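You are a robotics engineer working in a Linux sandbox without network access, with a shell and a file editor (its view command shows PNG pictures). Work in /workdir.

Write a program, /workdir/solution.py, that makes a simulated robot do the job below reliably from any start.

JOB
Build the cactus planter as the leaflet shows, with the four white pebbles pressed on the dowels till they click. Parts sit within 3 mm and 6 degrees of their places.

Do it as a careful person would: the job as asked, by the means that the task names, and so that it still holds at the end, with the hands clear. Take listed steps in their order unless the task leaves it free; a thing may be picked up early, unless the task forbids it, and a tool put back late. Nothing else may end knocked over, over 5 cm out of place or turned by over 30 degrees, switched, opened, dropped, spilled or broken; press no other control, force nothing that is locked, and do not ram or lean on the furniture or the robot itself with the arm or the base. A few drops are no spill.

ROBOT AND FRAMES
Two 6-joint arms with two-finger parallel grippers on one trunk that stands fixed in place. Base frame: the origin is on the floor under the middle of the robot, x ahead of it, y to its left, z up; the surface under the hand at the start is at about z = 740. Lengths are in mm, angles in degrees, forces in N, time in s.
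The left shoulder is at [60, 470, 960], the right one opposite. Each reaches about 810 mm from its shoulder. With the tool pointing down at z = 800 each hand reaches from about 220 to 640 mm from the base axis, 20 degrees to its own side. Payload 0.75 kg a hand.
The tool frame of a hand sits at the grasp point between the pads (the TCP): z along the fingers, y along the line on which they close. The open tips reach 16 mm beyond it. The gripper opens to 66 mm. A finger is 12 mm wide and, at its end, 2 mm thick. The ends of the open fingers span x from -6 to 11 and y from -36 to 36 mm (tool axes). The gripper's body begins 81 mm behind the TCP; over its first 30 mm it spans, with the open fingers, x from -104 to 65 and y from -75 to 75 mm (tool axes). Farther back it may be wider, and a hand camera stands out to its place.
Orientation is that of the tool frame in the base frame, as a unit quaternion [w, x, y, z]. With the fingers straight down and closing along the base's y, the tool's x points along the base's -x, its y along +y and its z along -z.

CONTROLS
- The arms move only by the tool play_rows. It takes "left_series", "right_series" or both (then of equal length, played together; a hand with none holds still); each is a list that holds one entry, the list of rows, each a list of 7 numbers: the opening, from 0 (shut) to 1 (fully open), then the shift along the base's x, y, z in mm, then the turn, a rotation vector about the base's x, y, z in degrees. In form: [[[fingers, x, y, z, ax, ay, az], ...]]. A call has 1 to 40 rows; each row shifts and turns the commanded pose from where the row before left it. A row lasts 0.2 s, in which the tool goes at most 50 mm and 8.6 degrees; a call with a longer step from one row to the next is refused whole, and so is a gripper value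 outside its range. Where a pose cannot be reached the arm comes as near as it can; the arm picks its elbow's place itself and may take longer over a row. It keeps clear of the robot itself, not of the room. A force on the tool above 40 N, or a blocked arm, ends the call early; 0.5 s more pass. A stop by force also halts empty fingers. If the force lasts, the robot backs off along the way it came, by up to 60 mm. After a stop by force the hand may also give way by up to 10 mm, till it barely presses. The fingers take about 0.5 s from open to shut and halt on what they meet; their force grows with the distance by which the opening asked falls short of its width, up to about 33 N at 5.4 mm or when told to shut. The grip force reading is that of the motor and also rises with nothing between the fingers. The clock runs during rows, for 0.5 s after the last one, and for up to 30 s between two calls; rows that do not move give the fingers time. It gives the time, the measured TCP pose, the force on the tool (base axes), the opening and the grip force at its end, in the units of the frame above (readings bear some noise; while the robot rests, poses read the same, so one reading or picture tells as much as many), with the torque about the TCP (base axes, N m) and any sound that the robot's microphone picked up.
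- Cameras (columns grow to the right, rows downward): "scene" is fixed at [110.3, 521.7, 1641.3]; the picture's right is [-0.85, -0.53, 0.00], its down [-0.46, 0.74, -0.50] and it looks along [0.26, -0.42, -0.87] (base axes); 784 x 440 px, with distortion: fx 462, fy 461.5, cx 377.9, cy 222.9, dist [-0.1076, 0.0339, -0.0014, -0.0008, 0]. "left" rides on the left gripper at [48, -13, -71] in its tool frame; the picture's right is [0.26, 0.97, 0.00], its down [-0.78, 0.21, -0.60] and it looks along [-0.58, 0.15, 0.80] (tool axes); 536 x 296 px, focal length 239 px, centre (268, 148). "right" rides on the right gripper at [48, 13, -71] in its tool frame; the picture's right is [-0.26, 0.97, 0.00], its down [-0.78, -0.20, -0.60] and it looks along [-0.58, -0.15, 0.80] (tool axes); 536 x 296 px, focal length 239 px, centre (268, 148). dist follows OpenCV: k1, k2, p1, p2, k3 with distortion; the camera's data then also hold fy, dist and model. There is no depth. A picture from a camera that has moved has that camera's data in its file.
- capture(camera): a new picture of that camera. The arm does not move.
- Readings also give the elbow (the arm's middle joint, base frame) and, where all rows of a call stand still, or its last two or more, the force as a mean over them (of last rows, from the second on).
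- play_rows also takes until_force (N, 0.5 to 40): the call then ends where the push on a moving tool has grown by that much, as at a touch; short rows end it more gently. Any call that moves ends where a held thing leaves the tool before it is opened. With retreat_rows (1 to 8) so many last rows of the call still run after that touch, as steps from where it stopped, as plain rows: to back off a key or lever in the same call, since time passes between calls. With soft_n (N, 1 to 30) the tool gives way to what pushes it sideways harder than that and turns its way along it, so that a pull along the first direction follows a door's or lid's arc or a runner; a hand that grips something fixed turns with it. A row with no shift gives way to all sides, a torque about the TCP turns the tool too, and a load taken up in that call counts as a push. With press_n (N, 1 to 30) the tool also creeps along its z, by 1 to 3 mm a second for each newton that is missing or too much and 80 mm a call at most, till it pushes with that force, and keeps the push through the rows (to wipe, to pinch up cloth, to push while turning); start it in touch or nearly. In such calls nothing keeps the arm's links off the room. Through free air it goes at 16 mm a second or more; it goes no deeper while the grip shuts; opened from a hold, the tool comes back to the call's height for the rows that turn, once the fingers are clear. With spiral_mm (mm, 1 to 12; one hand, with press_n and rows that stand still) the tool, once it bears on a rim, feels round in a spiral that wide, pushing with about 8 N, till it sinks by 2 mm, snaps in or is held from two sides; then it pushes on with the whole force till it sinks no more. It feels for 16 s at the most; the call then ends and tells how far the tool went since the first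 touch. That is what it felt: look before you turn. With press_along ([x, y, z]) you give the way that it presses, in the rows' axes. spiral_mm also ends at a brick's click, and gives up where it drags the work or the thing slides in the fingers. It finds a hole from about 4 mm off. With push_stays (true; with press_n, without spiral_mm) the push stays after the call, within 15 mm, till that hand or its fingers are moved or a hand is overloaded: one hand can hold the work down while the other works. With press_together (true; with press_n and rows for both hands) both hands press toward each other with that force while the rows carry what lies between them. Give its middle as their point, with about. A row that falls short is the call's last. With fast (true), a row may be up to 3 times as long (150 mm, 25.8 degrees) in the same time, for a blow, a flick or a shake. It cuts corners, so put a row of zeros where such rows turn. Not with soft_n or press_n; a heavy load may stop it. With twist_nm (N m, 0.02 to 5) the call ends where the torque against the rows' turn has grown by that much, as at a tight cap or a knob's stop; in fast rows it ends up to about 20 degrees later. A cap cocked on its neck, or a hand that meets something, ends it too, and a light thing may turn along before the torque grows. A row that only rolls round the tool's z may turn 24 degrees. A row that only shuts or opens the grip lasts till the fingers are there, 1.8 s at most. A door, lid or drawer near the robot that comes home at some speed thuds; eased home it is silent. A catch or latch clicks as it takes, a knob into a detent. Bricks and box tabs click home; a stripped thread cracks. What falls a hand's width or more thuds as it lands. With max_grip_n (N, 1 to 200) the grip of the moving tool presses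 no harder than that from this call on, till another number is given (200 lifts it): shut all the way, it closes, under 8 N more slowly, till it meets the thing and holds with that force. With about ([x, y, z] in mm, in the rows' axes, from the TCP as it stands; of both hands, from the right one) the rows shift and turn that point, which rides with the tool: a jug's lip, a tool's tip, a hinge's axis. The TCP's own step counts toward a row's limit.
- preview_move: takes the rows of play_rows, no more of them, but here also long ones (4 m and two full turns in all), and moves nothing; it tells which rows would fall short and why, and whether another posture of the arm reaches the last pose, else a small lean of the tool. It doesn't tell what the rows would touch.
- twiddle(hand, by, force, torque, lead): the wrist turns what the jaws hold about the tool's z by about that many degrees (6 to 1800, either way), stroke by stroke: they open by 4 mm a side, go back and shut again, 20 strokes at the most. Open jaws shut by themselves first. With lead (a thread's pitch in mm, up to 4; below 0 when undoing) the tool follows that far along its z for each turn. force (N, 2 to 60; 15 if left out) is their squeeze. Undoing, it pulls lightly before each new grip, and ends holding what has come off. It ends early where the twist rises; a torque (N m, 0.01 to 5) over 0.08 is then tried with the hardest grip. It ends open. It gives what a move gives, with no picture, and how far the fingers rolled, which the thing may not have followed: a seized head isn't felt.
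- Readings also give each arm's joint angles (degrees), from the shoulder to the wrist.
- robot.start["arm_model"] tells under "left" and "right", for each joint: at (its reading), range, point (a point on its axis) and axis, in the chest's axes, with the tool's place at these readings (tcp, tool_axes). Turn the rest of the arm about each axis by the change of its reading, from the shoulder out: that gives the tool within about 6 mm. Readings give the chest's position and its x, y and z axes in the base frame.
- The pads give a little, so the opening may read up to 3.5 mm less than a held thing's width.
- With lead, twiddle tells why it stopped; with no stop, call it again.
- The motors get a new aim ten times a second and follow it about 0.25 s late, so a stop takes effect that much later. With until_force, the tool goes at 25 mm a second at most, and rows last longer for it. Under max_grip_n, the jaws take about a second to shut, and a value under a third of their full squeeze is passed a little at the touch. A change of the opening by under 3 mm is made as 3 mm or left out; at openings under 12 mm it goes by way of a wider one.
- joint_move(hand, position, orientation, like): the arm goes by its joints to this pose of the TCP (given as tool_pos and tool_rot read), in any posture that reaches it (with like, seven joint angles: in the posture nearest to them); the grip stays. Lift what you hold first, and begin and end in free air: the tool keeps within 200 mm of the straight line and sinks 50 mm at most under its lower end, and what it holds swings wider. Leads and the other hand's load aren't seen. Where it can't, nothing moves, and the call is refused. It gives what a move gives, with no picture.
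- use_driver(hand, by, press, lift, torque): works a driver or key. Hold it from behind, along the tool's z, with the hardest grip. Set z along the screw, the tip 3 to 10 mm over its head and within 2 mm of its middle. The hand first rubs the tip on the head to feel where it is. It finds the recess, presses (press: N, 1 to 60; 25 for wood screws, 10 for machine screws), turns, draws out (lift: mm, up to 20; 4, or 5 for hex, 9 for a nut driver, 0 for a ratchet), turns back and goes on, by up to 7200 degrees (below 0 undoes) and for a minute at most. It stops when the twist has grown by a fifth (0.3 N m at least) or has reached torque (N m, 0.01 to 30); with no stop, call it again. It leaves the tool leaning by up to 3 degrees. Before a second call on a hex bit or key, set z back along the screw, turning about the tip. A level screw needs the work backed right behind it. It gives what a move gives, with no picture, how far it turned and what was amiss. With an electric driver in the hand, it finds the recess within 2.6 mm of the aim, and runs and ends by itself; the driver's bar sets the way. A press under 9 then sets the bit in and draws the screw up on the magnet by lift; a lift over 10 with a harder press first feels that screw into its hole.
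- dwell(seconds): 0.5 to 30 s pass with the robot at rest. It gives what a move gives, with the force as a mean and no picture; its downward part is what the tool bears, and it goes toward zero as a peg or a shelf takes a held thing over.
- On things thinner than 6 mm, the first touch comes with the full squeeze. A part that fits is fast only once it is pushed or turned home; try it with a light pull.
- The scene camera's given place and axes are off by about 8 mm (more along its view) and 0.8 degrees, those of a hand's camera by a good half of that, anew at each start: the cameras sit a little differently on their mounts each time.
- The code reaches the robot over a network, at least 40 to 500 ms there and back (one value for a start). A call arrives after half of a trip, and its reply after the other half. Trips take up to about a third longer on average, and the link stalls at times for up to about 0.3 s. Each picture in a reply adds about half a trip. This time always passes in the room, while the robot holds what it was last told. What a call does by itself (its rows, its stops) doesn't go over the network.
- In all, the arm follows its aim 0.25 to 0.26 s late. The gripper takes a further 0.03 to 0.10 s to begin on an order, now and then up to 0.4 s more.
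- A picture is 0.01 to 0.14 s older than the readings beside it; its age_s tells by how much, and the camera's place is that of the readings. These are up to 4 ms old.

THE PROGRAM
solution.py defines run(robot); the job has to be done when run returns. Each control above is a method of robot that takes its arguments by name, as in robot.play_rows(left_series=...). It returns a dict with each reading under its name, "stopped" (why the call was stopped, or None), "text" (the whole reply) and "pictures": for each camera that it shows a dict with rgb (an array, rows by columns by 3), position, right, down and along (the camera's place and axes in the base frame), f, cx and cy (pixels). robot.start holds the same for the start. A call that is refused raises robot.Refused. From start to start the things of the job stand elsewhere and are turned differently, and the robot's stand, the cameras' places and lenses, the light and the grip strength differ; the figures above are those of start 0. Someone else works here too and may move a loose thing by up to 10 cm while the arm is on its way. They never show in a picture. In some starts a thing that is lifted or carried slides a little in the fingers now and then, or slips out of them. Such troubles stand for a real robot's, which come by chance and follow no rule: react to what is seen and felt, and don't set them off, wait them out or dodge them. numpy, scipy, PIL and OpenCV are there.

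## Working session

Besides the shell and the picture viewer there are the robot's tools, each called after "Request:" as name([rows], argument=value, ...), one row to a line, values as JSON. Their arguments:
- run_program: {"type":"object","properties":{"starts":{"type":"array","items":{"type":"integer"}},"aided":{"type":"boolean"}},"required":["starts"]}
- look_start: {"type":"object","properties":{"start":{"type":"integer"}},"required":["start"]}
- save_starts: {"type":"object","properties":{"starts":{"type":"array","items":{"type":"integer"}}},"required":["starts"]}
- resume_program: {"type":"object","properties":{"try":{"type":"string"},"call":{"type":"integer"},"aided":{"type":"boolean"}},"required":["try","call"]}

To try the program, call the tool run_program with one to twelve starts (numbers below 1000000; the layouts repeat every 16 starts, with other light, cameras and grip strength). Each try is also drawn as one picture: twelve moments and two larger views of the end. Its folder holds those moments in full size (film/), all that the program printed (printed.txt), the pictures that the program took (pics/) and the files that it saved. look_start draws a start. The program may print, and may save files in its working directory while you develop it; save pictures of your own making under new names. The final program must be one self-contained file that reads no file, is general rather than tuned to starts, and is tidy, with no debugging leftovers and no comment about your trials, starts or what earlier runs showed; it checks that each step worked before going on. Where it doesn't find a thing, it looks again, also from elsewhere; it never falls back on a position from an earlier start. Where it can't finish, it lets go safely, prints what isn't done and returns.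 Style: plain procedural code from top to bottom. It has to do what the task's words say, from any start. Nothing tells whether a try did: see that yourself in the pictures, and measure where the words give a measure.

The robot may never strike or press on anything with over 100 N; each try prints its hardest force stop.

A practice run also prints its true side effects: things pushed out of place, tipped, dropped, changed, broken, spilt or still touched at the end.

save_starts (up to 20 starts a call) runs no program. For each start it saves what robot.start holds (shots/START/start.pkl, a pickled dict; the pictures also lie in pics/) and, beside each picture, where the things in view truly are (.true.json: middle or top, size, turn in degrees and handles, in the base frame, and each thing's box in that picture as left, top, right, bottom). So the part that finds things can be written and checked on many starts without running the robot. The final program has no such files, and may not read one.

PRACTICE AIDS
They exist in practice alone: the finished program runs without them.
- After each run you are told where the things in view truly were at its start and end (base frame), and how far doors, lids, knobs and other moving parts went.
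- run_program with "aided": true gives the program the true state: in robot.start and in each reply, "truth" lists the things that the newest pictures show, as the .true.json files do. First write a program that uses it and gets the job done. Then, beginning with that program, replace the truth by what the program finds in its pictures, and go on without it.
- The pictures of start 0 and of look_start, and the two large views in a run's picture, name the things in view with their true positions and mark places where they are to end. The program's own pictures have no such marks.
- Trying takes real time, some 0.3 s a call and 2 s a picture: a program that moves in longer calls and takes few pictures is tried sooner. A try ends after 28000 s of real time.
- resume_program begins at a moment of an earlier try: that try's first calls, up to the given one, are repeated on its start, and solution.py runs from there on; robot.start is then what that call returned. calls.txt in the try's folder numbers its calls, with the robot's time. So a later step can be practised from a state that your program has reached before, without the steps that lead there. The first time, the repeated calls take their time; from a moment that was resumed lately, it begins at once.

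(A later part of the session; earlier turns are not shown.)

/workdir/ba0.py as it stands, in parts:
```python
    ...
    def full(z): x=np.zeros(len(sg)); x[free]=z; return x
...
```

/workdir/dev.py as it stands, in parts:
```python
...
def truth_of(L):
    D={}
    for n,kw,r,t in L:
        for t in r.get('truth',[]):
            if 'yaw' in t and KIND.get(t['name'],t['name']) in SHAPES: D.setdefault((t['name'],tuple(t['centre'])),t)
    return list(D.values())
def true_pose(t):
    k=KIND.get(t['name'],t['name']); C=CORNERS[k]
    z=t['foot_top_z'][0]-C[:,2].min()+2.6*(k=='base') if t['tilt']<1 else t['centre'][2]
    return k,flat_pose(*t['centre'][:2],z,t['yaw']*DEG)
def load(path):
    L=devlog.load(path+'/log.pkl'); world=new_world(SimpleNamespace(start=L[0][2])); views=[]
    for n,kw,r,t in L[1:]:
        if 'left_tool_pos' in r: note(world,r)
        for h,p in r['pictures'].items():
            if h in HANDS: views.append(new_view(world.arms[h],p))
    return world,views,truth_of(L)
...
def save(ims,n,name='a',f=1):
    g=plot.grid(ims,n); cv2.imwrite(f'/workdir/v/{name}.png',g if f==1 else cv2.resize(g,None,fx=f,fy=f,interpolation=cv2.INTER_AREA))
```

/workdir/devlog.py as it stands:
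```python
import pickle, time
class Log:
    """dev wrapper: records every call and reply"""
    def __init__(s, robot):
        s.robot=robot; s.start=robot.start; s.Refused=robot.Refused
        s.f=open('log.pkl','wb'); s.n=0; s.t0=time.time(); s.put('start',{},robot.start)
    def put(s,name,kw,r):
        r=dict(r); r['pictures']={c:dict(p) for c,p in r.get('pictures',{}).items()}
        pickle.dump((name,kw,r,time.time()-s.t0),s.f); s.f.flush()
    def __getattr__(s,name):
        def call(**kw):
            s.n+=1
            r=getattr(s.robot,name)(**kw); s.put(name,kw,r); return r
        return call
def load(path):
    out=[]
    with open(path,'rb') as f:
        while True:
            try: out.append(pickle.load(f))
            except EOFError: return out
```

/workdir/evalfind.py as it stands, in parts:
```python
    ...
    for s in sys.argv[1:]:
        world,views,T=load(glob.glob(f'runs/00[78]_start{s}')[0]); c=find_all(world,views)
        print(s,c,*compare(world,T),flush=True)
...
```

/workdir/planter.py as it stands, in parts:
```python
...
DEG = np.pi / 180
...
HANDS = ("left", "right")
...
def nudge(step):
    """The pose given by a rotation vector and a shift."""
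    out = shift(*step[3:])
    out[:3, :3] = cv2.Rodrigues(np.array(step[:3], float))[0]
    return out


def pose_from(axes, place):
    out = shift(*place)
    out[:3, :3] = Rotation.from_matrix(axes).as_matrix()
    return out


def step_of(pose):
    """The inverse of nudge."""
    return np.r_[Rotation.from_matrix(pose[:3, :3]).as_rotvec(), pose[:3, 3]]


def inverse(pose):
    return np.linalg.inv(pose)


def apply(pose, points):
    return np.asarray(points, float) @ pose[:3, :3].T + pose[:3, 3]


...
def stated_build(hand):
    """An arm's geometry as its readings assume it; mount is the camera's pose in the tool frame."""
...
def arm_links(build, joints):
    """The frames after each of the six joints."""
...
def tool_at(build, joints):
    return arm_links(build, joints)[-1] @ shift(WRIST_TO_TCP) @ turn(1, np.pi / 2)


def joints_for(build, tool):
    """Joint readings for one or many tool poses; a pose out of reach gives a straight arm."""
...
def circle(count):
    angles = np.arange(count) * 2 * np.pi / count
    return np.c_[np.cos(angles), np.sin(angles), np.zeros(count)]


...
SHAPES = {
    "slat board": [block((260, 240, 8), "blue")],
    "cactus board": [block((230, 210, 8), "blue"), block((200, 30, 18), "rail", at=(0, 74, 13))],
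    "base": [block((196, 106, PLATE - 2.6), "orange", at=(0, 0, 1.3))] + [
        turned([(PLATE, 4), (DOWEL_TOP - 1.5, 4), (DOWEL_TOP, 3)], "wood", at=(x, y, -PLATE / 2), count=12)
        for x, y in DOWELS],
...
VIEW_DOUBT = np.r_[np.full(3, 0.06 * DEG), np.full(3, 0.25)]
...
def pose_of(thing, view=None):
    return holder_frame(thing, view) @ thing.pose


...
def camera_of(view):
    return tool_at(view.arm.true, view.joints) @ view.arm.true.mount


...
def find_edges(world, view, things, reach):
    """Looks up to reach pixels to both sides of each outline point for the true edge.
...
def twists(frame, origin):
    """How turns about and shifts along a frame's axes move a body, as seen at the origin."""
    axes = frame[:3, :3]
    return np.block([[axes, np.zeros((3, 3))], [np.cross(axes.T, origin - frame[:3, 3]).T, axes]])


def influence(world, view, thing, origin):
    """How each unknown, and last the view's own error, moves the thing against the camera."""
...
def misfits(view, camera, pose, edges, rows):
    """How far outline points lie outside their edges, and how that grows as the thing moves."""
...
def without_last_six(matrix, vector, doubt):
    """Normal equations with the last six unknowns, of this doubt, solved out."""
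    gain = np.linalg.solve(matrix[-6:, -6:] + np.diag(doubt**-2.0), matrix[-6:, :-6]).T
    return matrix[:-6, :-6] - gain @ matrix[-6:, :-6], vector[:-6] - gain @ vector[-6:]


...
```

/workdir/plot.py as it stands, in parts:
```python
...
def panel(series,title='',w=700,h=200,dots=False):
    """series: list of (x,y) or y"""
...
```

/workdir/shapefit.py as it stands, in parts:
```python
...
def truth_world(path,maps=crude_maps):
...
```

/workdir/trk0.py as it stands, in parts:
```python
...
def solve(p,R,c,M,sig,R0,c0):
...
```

```bash
cd /workdir && cat shapefit.py plot.py labels.py; python - <<'EOF'
import json
d=json.load(open('/workdir/shots/0/pics/000_scene.true.json')) if __import__('os').path.exists('/workdir/shots/0/pics/000_scene.true.json') else None
import glob
print(glob.glob('/workdir/shots/0/*')+glob.glob('/workdir/shots/0/pics/*'))
if d: print(json.dumps(d)[:2500])
EOF
```

```text
from dev import *
def crude_maps(v):
    I=v.rgb.astype(np.float32)+6; r,g,b=I[...,0],I[...,1],I[...,2]
    v.maps={'blue':(np.clip(np.log(b/r)/.25,0,1)*np.clip(b/30-1.7,0,1)*255).astype(np.uint8),'orange':(np.clip(np.log(r/g)/.3-1,0,1)*np.clip(np.log(g/b)/.1-1,0,1)*255).astype(np.uint8)}
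def truth_world(path,maps=crude_maps):
    world,views,T=load(path)
    views=[v for v in views if v.opening>60]
    for v in views: mask_fingers(v,4); maps(v)
    use=[]
    for t in T:
        k,p=true_pose(t); th=add_thing(world,k,p,doubts(.4,.03,.02,.4) if t['tilt']<1 else doubts(1,2,20,2)); th.flat=t['tilt']<1; th.truth=t
        if t['tilt']<1: use.append(th)
    big=[t for t in world.things if t.kind in('slat board','cactus board','base')]
    keep=world.spread.copy()
    adjust(world,views,big,[40,30,20,12,8,5],False)
    for v in views: mask_fingers(v,1.5)
    adjust(world,views,use,[3,3,2,2,1.5],False)
    return world,views,use
IDX={}
for k,ps in SHAPES.items():
    for i,p in enumerate(ps): IDX[k,i]=6*len(IDX)
NS=6*len(IDX)
def shape_eq(world,views,use,blur=.5):
    N=len(world.spread); H=np.zeros((NS+N,NS+N)); b=np.zeros(NS+N); H[NS:,NS:]=np.linalg.inv(world.spread); per=[]
    for v in views:
        e=find_edges(world,v,use,2); cam=camera_of(v); Js=[];Rs=[];Ws=[]
        for n,th in enumerate(use):
            rows=(e.owner==n)&(e.trust>0)
            if rows.sum()<4: continue
            pose=pose_of(th,v); r,sl=misfits(v,cam,pose,e,rows); J=np.zeros((len(r),NS+N+6)); J[:,NS:]=sl@influence(world,v,th,pose[:3,3])
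            g=sl[:,3:]@pose[:3,:3]; X=e.local[rows]; ps=SHAPES[th.kind]
            pi=np.argmin([length(X-p.centre)+1e3*(e.colour[rows]!=COLOURS.index(p.colour)) for p in ps],0)
            for i,p in enumerate(ps):
                m=pi==i; half=np.maximum(np.ptp(p.corners,axis=0)/2,1e-3); o=IDX[th.kind,i]
                J[m,o:o+3]=g[m]; J[m,o+3:o+6]=g[m]*(X[m]-p.centre)/half/2
            Js.append(J);Rs.append(r);Ws.append(e.trust[rows]/(1+(r/(2*blur))**2)**2/blur**2)
        if not Js: continue
        J,r,w=map(np.concatenate,(Js,Rs,Ws)); A=J.T@(J*w[:,None]); c=J.T@(w*r)
        per.append(np.r_[np.median(abs(r)),-np.linalg.solve(A[-6:,-6:]+np.diag((VIEW_DOUBT*3)**-2),c[-6:])*np.r_[[1/DEG]*3,1,1,1]])
        A,c=without_last_six(A,c,VIEW_DOUBT); H+=A; b+=c
    G=np.linalg.solve(H[NS:,NS:],H[NS:,:NS]).T
    return H[:NS,:NS]-G@H[NS:,:NS],b[:NS]-G@b[NS:],np.array(per)
def report(H,b):
    H=H+np.eye(NS)/2**2; x=-np.linalg.solve(H,b)
    for (k,i),o in IDX.items():
        p=SHAPES[k][i]; print('%-13s %-7s at'%(k,p.colour),p.centre,'size',np.ptp(p.corners,axis=0),' d',x[o:o+3],x[o+3:o+6])
if __name__=='__main__':
    H=0;b=0
    for path in sorted(glob.glob('runs/007*')):
        world,views,use=truth_world(path); h,c,per=shape_eq(world,views,use); H=H+h;b=b+c
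        print(path,np.percentile(per[:,0],[10,50,90,100]),per[:,1:].std(0))
    report(H,b)
import numpy as np, cv2
COL=[(200,0,0),(0,0,220),(0,150,0),(0,140,220),(160,0,160),(150,150,0),(0,0,0),(120,120,120)]
def panel(series,title='',w=700,h=200,dots=False):
    """series: list of (x,y) or y"""
    S=[(np.arange(len(s)),np.asarray(s,float)) if not isinstance(s,tuple) else (np.asarray(s[0],float),np.asarray(s[1],float)) for s in series]
    x0=min(np.nanmin(x) for x,y in S);x1=max(np.nanmax(x) for x,y in S);y0=min(np.nanmin(y) for x,y in S);y1=max(np.nanmax(y) for x,y in S)
    if y1-y0<1e-9:y1=y0+1
    if x1-x0<1e-9:x1=x0+1
    im=np.full((h,w,3),255,np.uint8)
    P=lambda x,y:(int(50+(x-x0)/(x1-x0)*(w-60)),int(h-18-(y-y0)/(y1-y0)*(h-36)))
    for v in np.linspace(y0,y1,5):
        cv2.line(im,P(x0,v),P(x1,v),(225,225,225));cv2.putText(im,'%.2f'%v,(0,P(x0,v)[1]+4),0,.38,(0,0,0))
    for v in np.linspace(x0,x1,6): cv2.putText(im,'%.1f'%v,(P(v,y0)[0]-18,h-3),0,.38,(0,0,0))
    if y0<0<y1: cv2.line(im,P(x0,0),P(x1,0),(150,150,150))
    for (x,y),c in zip(S,COL*5):
        pts=[P(a,b) for a,b in zip(x,y) if np.isfinite(b)]
        if not dots: cv2.polylines(im,[np.array(pts)],False,c,1,cv2.LINE_AA)
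        for p in pts: cv2.circle(im,p,2,c,-1)
    cv2.putText(im,title,(55,12),0,.45,(0,0,0))
    return im
def grid(ims,n):
    H=max(i.shape[0] for i in ims);W=max(i.shape[1] for i in ims)
    ims=[cv2.copyMakeBorder(i,0,H-i.shape[0],0,W-i.shape[1],cv2.BORDER_CONSTANT) for i in ims]
    while len(ims)%n: ims.append(np.zeros_like(ims[0]))
    return np.vstack([np.hstack(ims[i:i+n]) for i in range(0,len(ims),n)])
from shapefit import *
NAMES=COLOURS+['table','bedtop','near']
def label(world,v):
    cam=camera_of(v); rays,shape=pixel_rays(v,cam,1); eye=cam[:3,3]
    t=(TABLE-eye[2])/np.minimum(rays[:,2],-1e-6); X=eye+rays*t[:,None]
    lab=np.where((X[:,0]>295)&(X[:,0]<560)&(abs(X[:,1])<480),NAMES.index('table'),-1)
    for th in world.things:
        pose=pose_of(th,v)
        for p in SHAPES[th.kind]:
            d=hit_distances(p,pose,eye,rays,0 if th.flat else 12); m=d<t
            if not th.flat and 'cactus' in th.kind: m=length(np.cross(rays/length(rays)[:,None],pose[:3,3]-eye))<50; d=t*0
            t=np.where(m,d,t); lab[m]=NAMES.index(p.colour) if th.flat else -1
            if p.colour=='grey': lab[m&(eye[2]+rays[:,2]*np.where(m,d,0)>pose[2,3]+25.9)]=NAMES.index('bedtop')
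    lab=lab.reshape(shape).astype(np.int16); k=np.ones((5,5),np.uint8)
    lab[(cv2.erode(lab,k)!=cv2.dilate(lab,k))|(cv2.erode(v.clear,np.ones((9,9)))<.99)]=-1
    return lab
if __name__=='__main__':
    out=[]; rng=np.random.default_rng(0)
    for path in sorted(glob.glob('runs/007*')+glob.glob('runs/005*')+glob.glob('runs/008*')):
        world,views,use=truth_world(path)
        for h in HANDS:
            V=[v for v in views if v.arm.hand==h]; V=V[:14] if len(V)<20 else V[::2]; D={}; tabs=[]
            for v in V:
                lab=label(world,v); I=cv2.GaussianBlur(v.rgb,(0,0),.7)
                for i,n in enumerate(NAMES):
                    if (lab==i).any(): D.setdefault(n,[]).append(I[lab==i])
                if (lab==NAMES.index('table')).sum()>2000: tabs.append(np.median(I[lab==NAMES.index('table')],0))
            D={n:np.concatenate(a) for n,a in D.items()}; D={n:a[rng.integers(len(a),size=1500)] for n,a in D.items()}
            out.append((path,h,D)); w=np.median(D['table'],0); tabs=np.array(tabs); print(path[5:],h,w,np.log(tabs[:,1]/w[1]).std().round(2),np.log(tabs[:,0]/tabs[:,2]).std().round(2))
    pickle.dump(out,open('v/labels.pkl','wb'))
['/workdir/shots/0/start.pkl', '/workdir/shots/0/pics', '/workdir/shots/0/pics/000_scene.png', '/workdir/shots/0/pics/000_left.json', '/workdir/shots/0/pics/000_left.png', '/workdir/shots/0/pics/000_scene.json', '/workdir/shots/0/pics/000_scene.true.json', '/workdir/shots/0/pics/000_right.true.json', '/workdir/shots/0/pics/000_right.png', '/workdir/shots/0/pics/000_left.true.json', '/workdir/shots/0/pics/000_right.json']
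{"time_s": 0.0, "things": [{"name": "planter base", "centre": [510.0, 32.0, 774.0], "size": [196.0, 106.0, 67.0], "yaw": 54.0, "tilt": 0, "foot_top_z": [740.0, 807.0], "box": [294, 171, 335, 212]}, {"name": "long slat", "centre": [346.0, 194.0, 754.0], "size": [190.0, 22.0, 13.0], "yaw": -1.0, "tilt": 0, "foot_top_z": [748.0, 761.0], "box": [322, 247, 371, 286]}, {"name": "long slat", "centre": [393.0, 260.0, 754.0], "size": [190.0, 22.0, 13.0], "yaw": 11.0, "tilt": 0, "foot_top_z": [748.0, 761.0], "box": [282, 267, 368, 308]}, {"name": "long slat", "centre": [374.0, 362.0, 754.0], "size": [190.0, 22.0, 13.0], "yaw": 11.0, "tilt": 0, "foot_top_z": [748.0, 761.0], "box": [258, 310, 350, 355]}, {"name": "long slat", "centre": [364.0, 413.0, 754.0], "size": [190.0, 22.0, 13.0], "yaw": 11.0, "tilt": 0, "foot_top_z": [748.0, 761.0], "box": [246, 333, 340, 381]}, {"name": "short slat", "centre": [269.0, -35.0, 746.0], "size": [100.0, 22.0, 13.0], "yaw": 116.0, "tilt": 0, "foot_top_z": [740.0, 753.0], "box": [437, 194, 449, 234]}, {"name": "short slat", "centre": [529.0, 291.0, 751.0], "size": [100.0, 22.0, 13.0], "yaw": 125.0, "tilt": 9, "foot_top_z": [740.0, 763.0], "box": [258, 246, 273, 291]}, {"name": "gravel bed", "centre": [407.0, -225.0, 774.0], "size": [140.0, 50.0, 52.0], "yaw": -90.0, "tilt": 0, "foot_top_z": [748.0, 800.0], "box": [408, 100, 454, 157]}, {"name": "round pebble cactus", "centre": [481.0, -391.0, 765.0], "size": [32.0, 29.0, 51.0], "yaw": -102.0, "tilt": 0, "foot_top_z": [740.0, 791.0], "box": [430, 73, 441, 89]}, {"name": "tall pebble cactus", "centre": [304.0, -15.0, 752.0], "size": [25.0, 21.0, 71.0], "yaw": 93.0, "tilt": 99, "foot_top_z": [733.0, 771.0], "box": [412, 204, 441, 218]}, {"name": "flat pebble cactus", "centre": [255.0, -254.0, 771.0],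 "size": [34.0, 18.0, 63.0], "yaw": -4.0, "tilt": 0, "foot_top_z": [740.0, 803.0], "box": [484, 136, 498, 156]}, {"name": "pebble finial", "centre": [343.0, 95.0, 750.0], "size": [25.0, 23.0, 20.0], "yaw": -80.0, "tilt": 0, "foot_top_z": [740.0, 760.0]}, {"name": "pebble finial", "centre": [541.0, -375.0, 750.0], "size": [25.0, 23.0, 20.0], "yaw": -136.0, "tilt": 0, "foot_top_z": [740.0, 760.0], "box": [408, 76, 417, 86]}, {"name": "pebble finial", "centre": [318.0, -321.0, 758.0], "size": [25.0, 23.0, 20.0], "yaw": -172.0, "tilt": 0, "foot_top_z": [748.0, 768.0], "box": [473, 118, 483, 128]}, {"name": "slat board", "centre": [383.0, 311.0, 744.0], "size": [260.0, 240.0, 8.0], "yaw": -79.0, 
```

```bash
cd /workdir && sed -i 's/def truth_world(path,maps=crude_maps):/def truth_world(path):/; s/    for v in views: mask_fingers(v,4); maps(v)/    for v in views: mask_fingers(v,4)\n    for arm in world.arms.values(): arm.table_colour=table_colour([v for v in views if v.arm is arm])\n    for v in views: paint(v)/' shapefit.py && sed -i "s#sorted(glob.glob('runs/007\*'))#sorted(glob.glob('runs/00[78]*'))#" shapefit.py && time python shapefit.py
```

```text
runs/007_start32 [0.22 0.28 0.38 0.46] [0.06 0.04 0.04 0.26 0.31 0.33]
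runs/007_start33 [0.15 0.24 0.38 0.51] [0.05 0.04 0.03 0.3  0.28 0.3 ]
runs/007_start34 [0.25 0.33 0.42 0.52] [0.05 0.06 0.06 0.33 0.34 0.3 ]
runs/007_start35 [0.2  0.27 0.39 0.51] [0.04 0.04 0.03 0.23 0.2  0.26]
runs/007_start36 [0.18 0.31 0.44 0.93] [0.05 0.03 0.03 0.28 0.3  0.19]
runs/007_start37 [0.2  0.29 0.43 0.52] [0.05 0.04 0.03 0.3  0.24 0.27]
runs/007_start38 [0.25 0.36 0.48 0.51] [0.06 0.04 0.03 0.23 0.4  0.24]
runs/007_start39 [0.27 0.36 0.45 0.95] [0.06 0.05 0.04 0.32 0.39 0.27]
runs/008_start40 [0.2  0.32 0.38 0.49] [0.05 0.04 0.03 0.19 0.28 0.21]
runs/008_start41 [0.21 0.28 0.34 0.5 ] [0.04 0.04 0.02 0.26 0.24 0.17]
runs/008_start42 [0.29 0.36 0.45 0.76] [0.06 0.04 0.04 0.22 0.35 0.25]
runs/008_start43 [0.21 0.37 0.47 0.52] [0.05 0.04 0.02 0.19 0.26 0.27]
runs/008_start44 [0.32 0.36 0.48 0.99] [0.07 0.05 0.03 0.28 0.34 0.47]
runs/008_start45 [0.24 0.31 0.43 0.56] [0.06 0.06 0.04 0.33 0.37 0.29]
runs/008_start46 [0.22 0.34 0.46 0.51] [0.07 0.03 0.03 0.16 0.39 0.28]
runs/008_start47 [0.24 0.31 0.38 0.45] [0.04 0.04 0.03 0.25 0.27 0.22]
slat board    blue    at [0. 0. 0.] size [260. 240.   8.]  d [ 0.19 -0.01  0.16] [-0.38 -0.24 -0.19]
cactus board  blue    at [0. 0. 0.] size [230. 210.   8.]  d [-0.15 -0.36 -0.05] [-0.2   0.06 -0.58]
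cactus board  rail    at [ 0. 74. 13.] size [200.  30.  18.]  d [-0.15  0.42  0.26] [ 0.01 -0.28  0.39]
base          orange  at [0.  0.  1.3] size [196.  106.   14.4]  d [-0.01  0.01  0.08] [-0.04 -0.24  0.04]
base          wood    at [83.  38.  33.5] size [ 8.  8. 50.]  d [0.19 0.06 0.64] [-0.04 -0.06 -0.96]
base          wood    at [ 83.  -38.   33.5] size [ 8.  8. 50.]  d [ 0.18 -0.11  0.65] [-0.05 -0.21 -0.92]
base          wood    at [-83.   38.   33.5] size [ 8.  8. 50.]  d [-0.18  0.07  0.63] [-0.02  0.01 -0.97]
base          wood    at [-83.  -38.   33.5] size [ 8.  8. 50.]  d [-0.18 -0.08  0.7 ] [ 0.05 -0.09 -0.9 ]
long slat     dark    at [0. 0. 0.] size [190.  22.  13.]  d [-0.   -0.11  0.08] [-0.14 -0.36 -1.04]
long slat     hole    at [-83.    0.   -6.5] size [8.8 8.8 0. ]  d [-0. -0. -0.] [-0. -0. -0.]
long slat     hole    at [-83.    0.    6.5] size [8.8 8.8 0. ]  d [-0.21 -0.02  0.08] [-0.46 -0.43 -0.  ]
long slat     hole    at [83.   0.  -6.5] size [8.8 8.8 0. ]  d [-0. -0. -0.] [-0. -0. -0.]
long slat     hole    at [83.   0.   6.5] size [8.8 8.8 0. ]  d [ 0.15 -0.06  0.04] [-0.45 -0.53 -0.  ]
short slat    red     at [0. 0. 0.] size [100.  22.  13.]  d [-0.02 -0.01  0.05] [-0.26 -0.3  -0.88]
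short slat    hole    at [-38.    0.   -6.5] size [8.8 8.8 0. ]  d [-0. -0. -0.] [-0. -0. -0.]
short slat    hole    at [-38.    0.    6.5] size [8.8 8.8 0. ]  d [-0.11  0.01 -0.08] [-0.49 -0.39 -0.  ]
short slat    hole    at [38.   0.  -6.5] size [8.8 8.8 0. ]  d [-0. -0. -0.] [-0. -0. -0.]
short slat    hole    at [38.   0.   6.5] size [8.8 8.8 0. ]  d [ 0.07 -0.02 -0.08] [-0.51 -0.45 -0.  ]
pebble        white   at [0. 0. 0.] size [23.6 23.6 20. ]  d [ 0.01  0.05 -0.11] [ 0.14 -0.73  0.63]
pebble        hole    at [  0.   0. -10.] size [8.6 8.6 0. ]  d [-0. -0. -0.] [-0. -0. -0.]
bed           grey    at [0. 0. 0.] size [140.  50.  52.]  d [-0.03  0.04 -0.2 ] [-0.01 -0.36 -0.01]
bed           hole    at [-46.   0.  26.] size [8.8 8.8 0. ]  d [-0.2   0.12 -0.01] [-0.38 -0.3  -0.  ]
bed           hole    at [ 0.  0. 26.] size [8.8 8.8 0. ]  d [-0.08  0.08 -0.01] [-0.28 -0.3  -0.  ]
bed           hole    at [46.  0. 26.] size [8.8 8.8 0. ]  d [-0.03  0.05 -0.01] [-0.27 -0.28 -0.  ]
round cactus  lime    at [0. 0. 0.] size [31. 29. 32.]  d [-0.15 -0.03 -0.93] [ 0.14 -0.24  0.66]
round cactus  wood    at [  0.   0. -24.] size [ 7.6  7.6 16. ]  d [0.13 0.1  0.68] [ 0.06  0.17 -0.34]
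round cactus  pink    at [ 0.    0.   17.25] size [14.  14.   2.5]  d [ 0.17  0.09 -0.11] [ 0.2   0.25 -1.2 ]
tall cactus   green   at [0. 0. 0.] size [24. 21. 55.]  d [-0.02 -0.06 -0.32] [ 0.23 -0.39  2.08]
tall cactus   wood    at [  0.    0.  -35.5] size [ 7.6  7.6 16. ]  d [-0.2  -0.22  0.9 ] [ 0.16  0.19 -0.45]
flat cactus   teal    at [0. 0. 0.] size [33. 18. 44.]  d [ 0.16  0.06 -1.11] [ 0.29 -0.45  0.02]
flat cactus   wood    at [  0.   0. -30.] size [ 7.6  7.6 16. ]  d [-0.33 -0.03  0.75] [ 0.1  -0.21 -0.37]
flat cactus   yellow  at [ 0.    0.   23.25] size [14.  14.   2.5]  d [-0.33 -0.06 -0.25] [ 0.1   0.09 -0.78]
real	1m2.227s
user	1m2.082s
sys	0m0.124s
```

```bash
cd /workdir && cat > t.py <<'EOF'
from shapefit import *
# extra parameters per arm
def torques(v):
    b=v.arm.true; L=arm_links(b,v.joints); T=tool_at(b,v.joints)
    masses=[(0.8,apply(L[1],[30,0,200]),2),(0.5,apply(L[2],[150,0,0]),3),(0.3,apply(L[3],[0,0,0]),4),(0.7,apply(T,[10,0,-120]),6)]
    out=[]
    for j,ax in enumerate((2,1,1,0,1,0)):
        a=L[j][:3,ax]*(1 if ax==1 else b.side); o=L[j][:3,3]
        out.append(sum(a@np.cross(p-o,[0,0,-9.81*m])/1000 for m,p,n in masses if j<n))
    return np.array(out)
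NAMES=['f%','cx','cy','k1']+['flex%d'%j for j in range(1,6)]+['gain%d'%j for j in range(6)]
NE=len(NAMES)
def eq(world,views,use,blur=.5):
    N=len(world.spread); H=np.zeros((2*NE+N,)*2); b=np.zeros(2*NE+N); H[2*NE:,2*NE:]=np.linalg.inv(world.spread); c0=0
    for v in views:
        e=find_edges(world,v,use,2); cam=camera_of(v); Js=[];Rs=[];Ws=[]; o=NE*(v.arm.hand=='right'); tq=torques(v)
        for n,th in enumerate(use):
            if th.kind not in('slat board','cactus board','base','long slat','short slat'): continue
            rows=(e.owner==n)&(e.trust>0)
            if rows.sum()<4: continue
            pose=pose_of(th,v); r,sl=misfits(v,cam,pose,e,rows); J=np.zeros((len(r),2*NE+N+6)); J[:,2*NE:]=sl@influence(world,v,th,pose[:3,3])
            u=e.pixels[rows]-v.middle; nn=e.normals[rows]; un=(u*nn).sum(1)
            J[:,o]=un*.01; J[:,o+1:o+3]=nn; J[:,o+3]=un*(u**2).sum(1)/v.focus**2*.01
            Q=J[:,2*NE:][:,v.arm.slot][:,:6]
            J[:,o+4:o+9]=Q[:,1:]*tq[1:]*DEG; J[:,o+9:o+15]=Q*v.joints*.01
            Js.append(J);Rs.append(r);Ws.append(e.trust[rows]/(1+(r/(2*blur))**2)**2/blur**2/4)
        if not Js: continue
        J,r,w=map(np.concatenate,(Js,Rs,Ws)); A=J.T@(J*w[:,None]); c=J.T@(w*r)
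        A,c=without_last_six(A,c,VIEW_DOUBT*.5); H+=A; b+=c
    cur=np.zeros(N)
    for a in world.arms.values():
        cur[a.slot]=np.r_[a.true.offsets,step_of(inverse(a.stated.mount)@a.true.mount),step_of(inverse(a.stated.shoulder)@a.true.shoulder),a.true.upper-300,a.true.fore-300]
    for th in use:
        p=true_pose(th.truth)[1]; cur[th.slot]=np.r_[step_of(th.pose@inverse(p))[:3],th.pose[:3,3]-p[:3,3]]
    b[2*NE:]+=np.linalg.inv(world.spread)@cur
    return H,b,cur
out=[]
for path in sorted(glob.glob('runs/00[78]*')):
    world,views,use=truth_world(path); out.append(eq(world,views,use))
pickle.dump(out,open('v/eq.pkl','wb'))
EOF
time python t.py; cat > t2.py <<'EOF'
from dev import *
out=pickle.load(open('v/eq.pkl','rb'))
NAMES=['f%','cx','cy','k1']+['flex%d'%j for j in range(1,6)]+['gain%d'%j for j in range(6)]; NE=len(NAMES)
sd=np.array([1,2,2,1,.2,.2,.5,.5,1]+[.5]*6)
X=[];S=[];A=[];A0=[]
for H,b,cur in out:
    H=H.copy(); H[:2*NE,:2*NE]+=np.diag(np.r_[sd,sd]**-2.); x=-np.linalg.solve(H,b); s=np.sqrt(np.diag(np.linalg.inv(H)))
    X+=[x[:NE],x[NE:2*NE]]; S+=[s[:NE]]; a=(cur+x[2*NE:])[:40].reshape(2,20); A+=list(a); A0+=list(cur[:40].reshape(2,20))
X=np.array(X);S=np.array(S);A=np.array(A);A0=np.array(A0)
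for n,m,s,e in zip(NAMES,X.mean(0),X.std(0),S.mean(0)): print('%-6s mean %.3f sd %.3f  err %.3f'%(n,m,s,e))
u=np.r_[[1/DEG]*9,1,1,1,[1/DEG]*3,1,1,1,1,1]
for B in (A0,A): print('mean',B.mean(0)*u); print('sd  ',B.std(0)*u)
EOF
python t2.py
```

```text
f%     mean -0.074 sd 0.130  err 0.148
cx     mean -0.070 sd 0.151  err 0.204
cy     mean 0.221 sd 0.229  err 0.283
k1     mean -0.117 sd 0.058  err 0.060
flex1  mean -0.006 sd 0.023  err 0.041
flex2  mean -0.029 sd 0.036  err 0.072
flex3  mean -0.017 sd 0.103  err 0.276
flex4  mean -0.025 sd 0.120  err 0.193
flex5  mean -0.065 sd 0.373  err 0.729
gain0  mean 0.000 sd 0.043  err 0.060
gain1  mean 0.039 sd 0.151  err 0.355
gain2  mean 0.072 sd 0.117  err 0.151
gain3  mean 0.088 sd 0.113  err 0.263
gain4  mean 0.050 sd 0.105  err 0.136
gain5  mean 0.003 sd 0.016  err 0.023
mean [ 0.19  0.06 -0.06 -0.71 -0.21  0.08  0.02 -0.02 -0.04  0.5   0.2  -1.43  0.09 -0.02 -0.01 -2.37 -0.31  0.14  1.28  1.05]
sd   [0.66 0.28 0.31 2.19 1.26 1.86 0.29 0.21 0.16 2.57 2.99 5.23 0.17 0.3  0.04 4.39 2.18 1.25 0.66 0.51]
mean [ 0.19  0.11 -0.11 -0.72 -0.23  0.08 -0.05 -0.03 -0.04  0.4   0.39 -1.41  0.07  0.01 -0.02 -2.38 -0.55 -0.07  1.02  0.52]
sd   [0.67 0.23 0.35 2.19 1.23 1.86 0.29 0.21 0.16 2.5  2.93 5.2  0.2  0.29 0.04 4.33 1.97 1.24 0.5  0.48]
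real	0m59.828s
user	0m59.661s
sys	0m0.116s
```

```bash
cd /workdir && cat > layouts.py <<'EOF'
from dev import *
COL={'slat board':(230,200,150),'cactus board':(230,200,150),'base':(40,120,220),'long slat':(40,40,40),'short slat':(40,40,220),'pebble':(160,160,160),'bed':(120,120,120),'round cactus':(80,220,150),'tall cactus':(30,120,30),'flat cactus':(150,170,20)}
def px(p,s=.36): p=np.atleast_2d(p); return np.c_[(560-p[:,1])*s,(760-p[:,0])*s].round().astype(np.int32)
def top(items,title='',s=.36,extra=()):
    im=np.full((int(560*s),int(1140*s),3),255,np.uint8)
    for y in(470,-470):
        for r,c in((596,(0,170,0)),(690,(0,0,255))): cv2.circle(im,tuple(px([60,y],s)[0].tolist()),int(r*s),c,1,cv2.LINE_AA)
    for k,p in sorted(items,key=lambda kp:kp[1][2,3]-20*('board' in kp[0])):
        for pc in SHAPES[k]:
            cv2.fillConvexPoly(im,cv2.convexHull(px(apply(p,pc.corners),s)),COL[k] if pc is SHAPES[k][0] else (0,0,0),cv2.LINE_AA)
    for k,p in extra: cv2.polylines(im,[cv2.convexHull(px(apply(p,SHAPES[k][0].corners),s))],True,(255,0,255),1,cv2.LINE_AA)
    cv2.putText(im,title,(3,14),0,.5,(0,0,0)); cv2.rectangle(im,(0,0),im.shape[1::-1],(0,0,0),2)
    return im
if __name__=='__main__':
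    ims=[]
    for s in range(32,48):
        T=truth_of(devlog.load(glob.glob(f'runs/00[78]_start{s}')[0]+'/log.pkl')); ims.append(top([true_pose(t) for t in T],str(s%16)))
    save(ims,4)
EOF
python layouts.py
```

```text
(no output)
```

View /workdir/v/a.png

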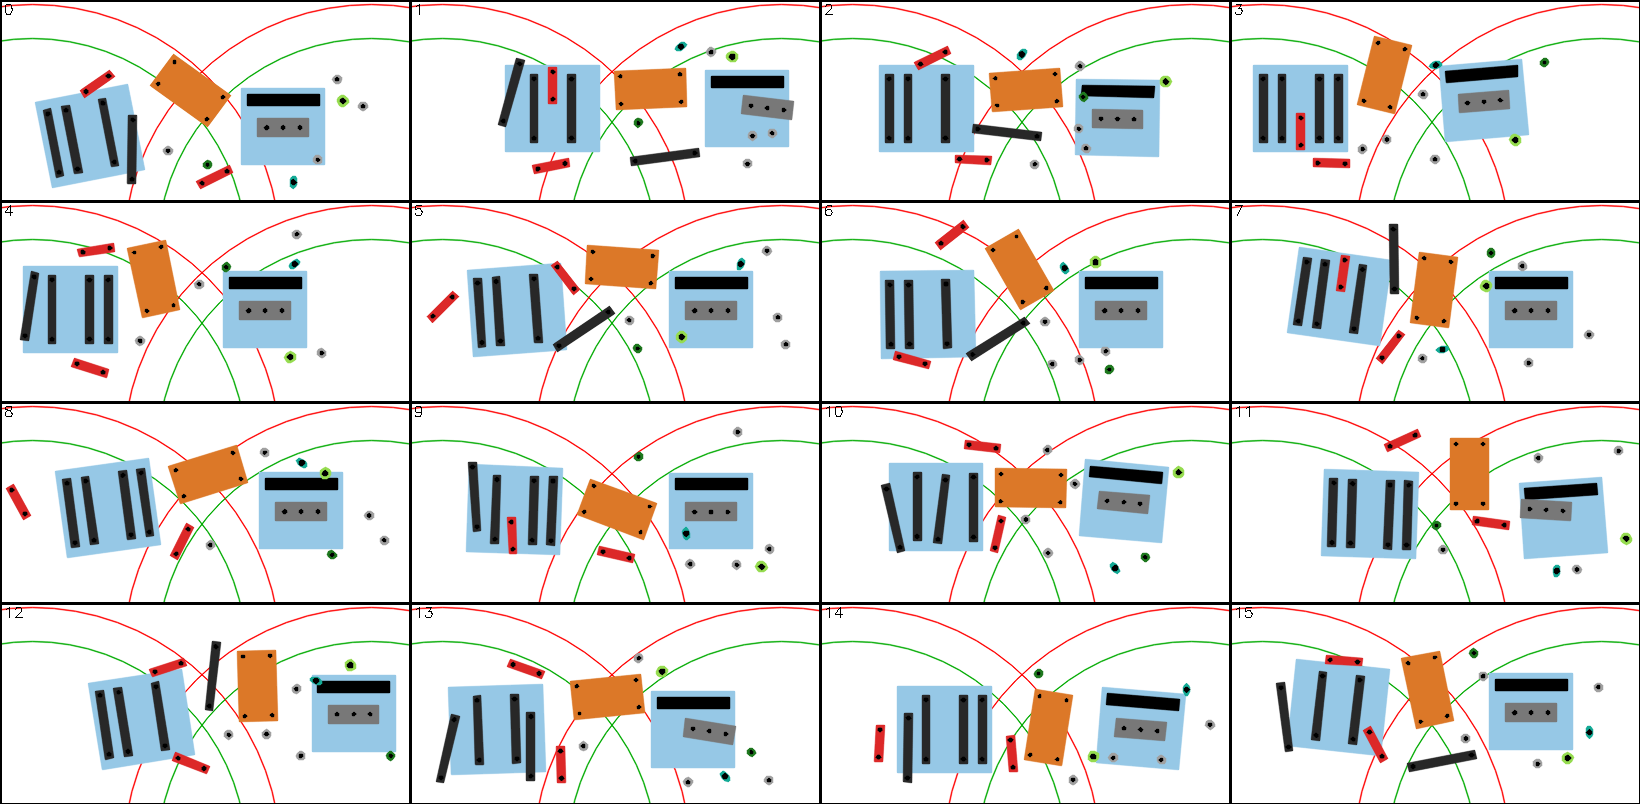

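```bash
cd /workdir && cat > t.py <<'EOF'
from dev import *
def jac(build,q):
    L=arm_links(build,q); o=tool_at(build,q)[:3,3]
    return np.array([twists(l,o)[:,ax]*(1 if ax==1 else build.side) for l,ax in zip(L,(2,1,1,0,1,0))]).T
X=[];Y=[];Q=[]
for s in range(40,48):
    L=devlog.load(f'runs/008_start{s}/log.pkl'); cmd={}
    for n,kw,r,t in L[1:]:
        if n=='joint_move': cmd[kw['hand']]=pose_from(Rotation.from_quat(np.roll(kw['orientation'],-1)).as_matrix(),kw['position'])
        if n=='play_rows':
            for h in HANDS:
                if h+'_series' in kw:
                    for row in kw[h+'_series'][0]:
                        p=cmd[h][:3,3]+row[1:4]; cmd[h]=nudge(np.r_[np.array(row[4:])*DEG,0,0,0])@cmd[h]; cmd[h][:3,3]=p
                    b=stated_build(h); q=joints_for(b,pose_from(Rotation.from_quat(np.roll(r[h+'_tool_rot'],-1)).as_matrix(),r[h+'_tool_pos'])); a=joints_for(b,cmd[h])
                    w=np.r_[r[h+'_ft_torque'],np.array(r[h+'_ft_force'])/1000]
                    X.append((q-a)/DEG); Y.append(jac(b,q).T@w); Q.append(q)
X,Y,Q=map(np.array,(X,Y,Q)); print(L[5][2]['text'][:1500])
save([plot.panel([(X[:,j],Y[:,j])],'j%d q-aim vs torque'%j,500,300,True) for j in range(6)],3)
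for j in range(6):
    A=np.c_[X[:,j],np.ones(len(X)),np.sin(Q[:,1]),np.cos(Q[:,1]+Q[:,2]-np.pi/2)]; c=np.linalg.lstsq(A,Y[:,j],rcond=None)[0]; print(j,c,(Y[:,j]-A@c).std().round(3))
EOF
python t.py
```

```text
time: 12.2
left_tool_pos: [372.2, 437.6, 976.4]
left_tool_rot: [-0.202, -0.028, 0.943, -0.262]
left_ft_force: [3.8, 1.0, -1.1]
left_ft_torque: [-0.1, 0.05, -0.01]
left_gripper_width: 66.0
left_gripper_force: 0.0
left_joint angles: [-10.0, 10.5, 0.0, 101.4, 25.9, 97.3, -10.2]
left_elbow: [171.0, 489.9, 1243.8]
right_tool_pos: [331.4, -559.0, 1050.2]
right_tool_rot: [0.0, 0.0, 1.0, -0.002]
right_ft_force: [-0.1, -0.5, 0.8]
right_ft_torque: [-0.01, 0.1, -0.01]
right_gripper_width: 66.0
right_gripper_force: 0.0
right_joint angles: [-18.0, -13.9, 0.0, 106.9, -0.2, 86.9, -18.0]
right_elbow: [46.1, -466.0, 1265.9]
left joints allow a turn about the tool's z of: [160.0, -180.0]
chest position: [-0.1, 0.1, 960.1]
chest axes: [[1.0, 0.0, 0.0], [0.0, 1.0, 0.0], [0.0, 0.0, 1.0]]
0 [ 0.22 -0.61 -0.03  0.61] 0.388
1 [-0.33  4.68  0.41 -4.47] 0.51
2 [ 0.65  2.19 -0.92 -2.29] 0.99
3 [ 0.15 -0.56  0.05  0.56] 0.148
4 [ 0.31 -0.16 -0.95  0.39] 0.756
5 [ 0.08 -0.11  0.04  0.1 ] 0.044
```

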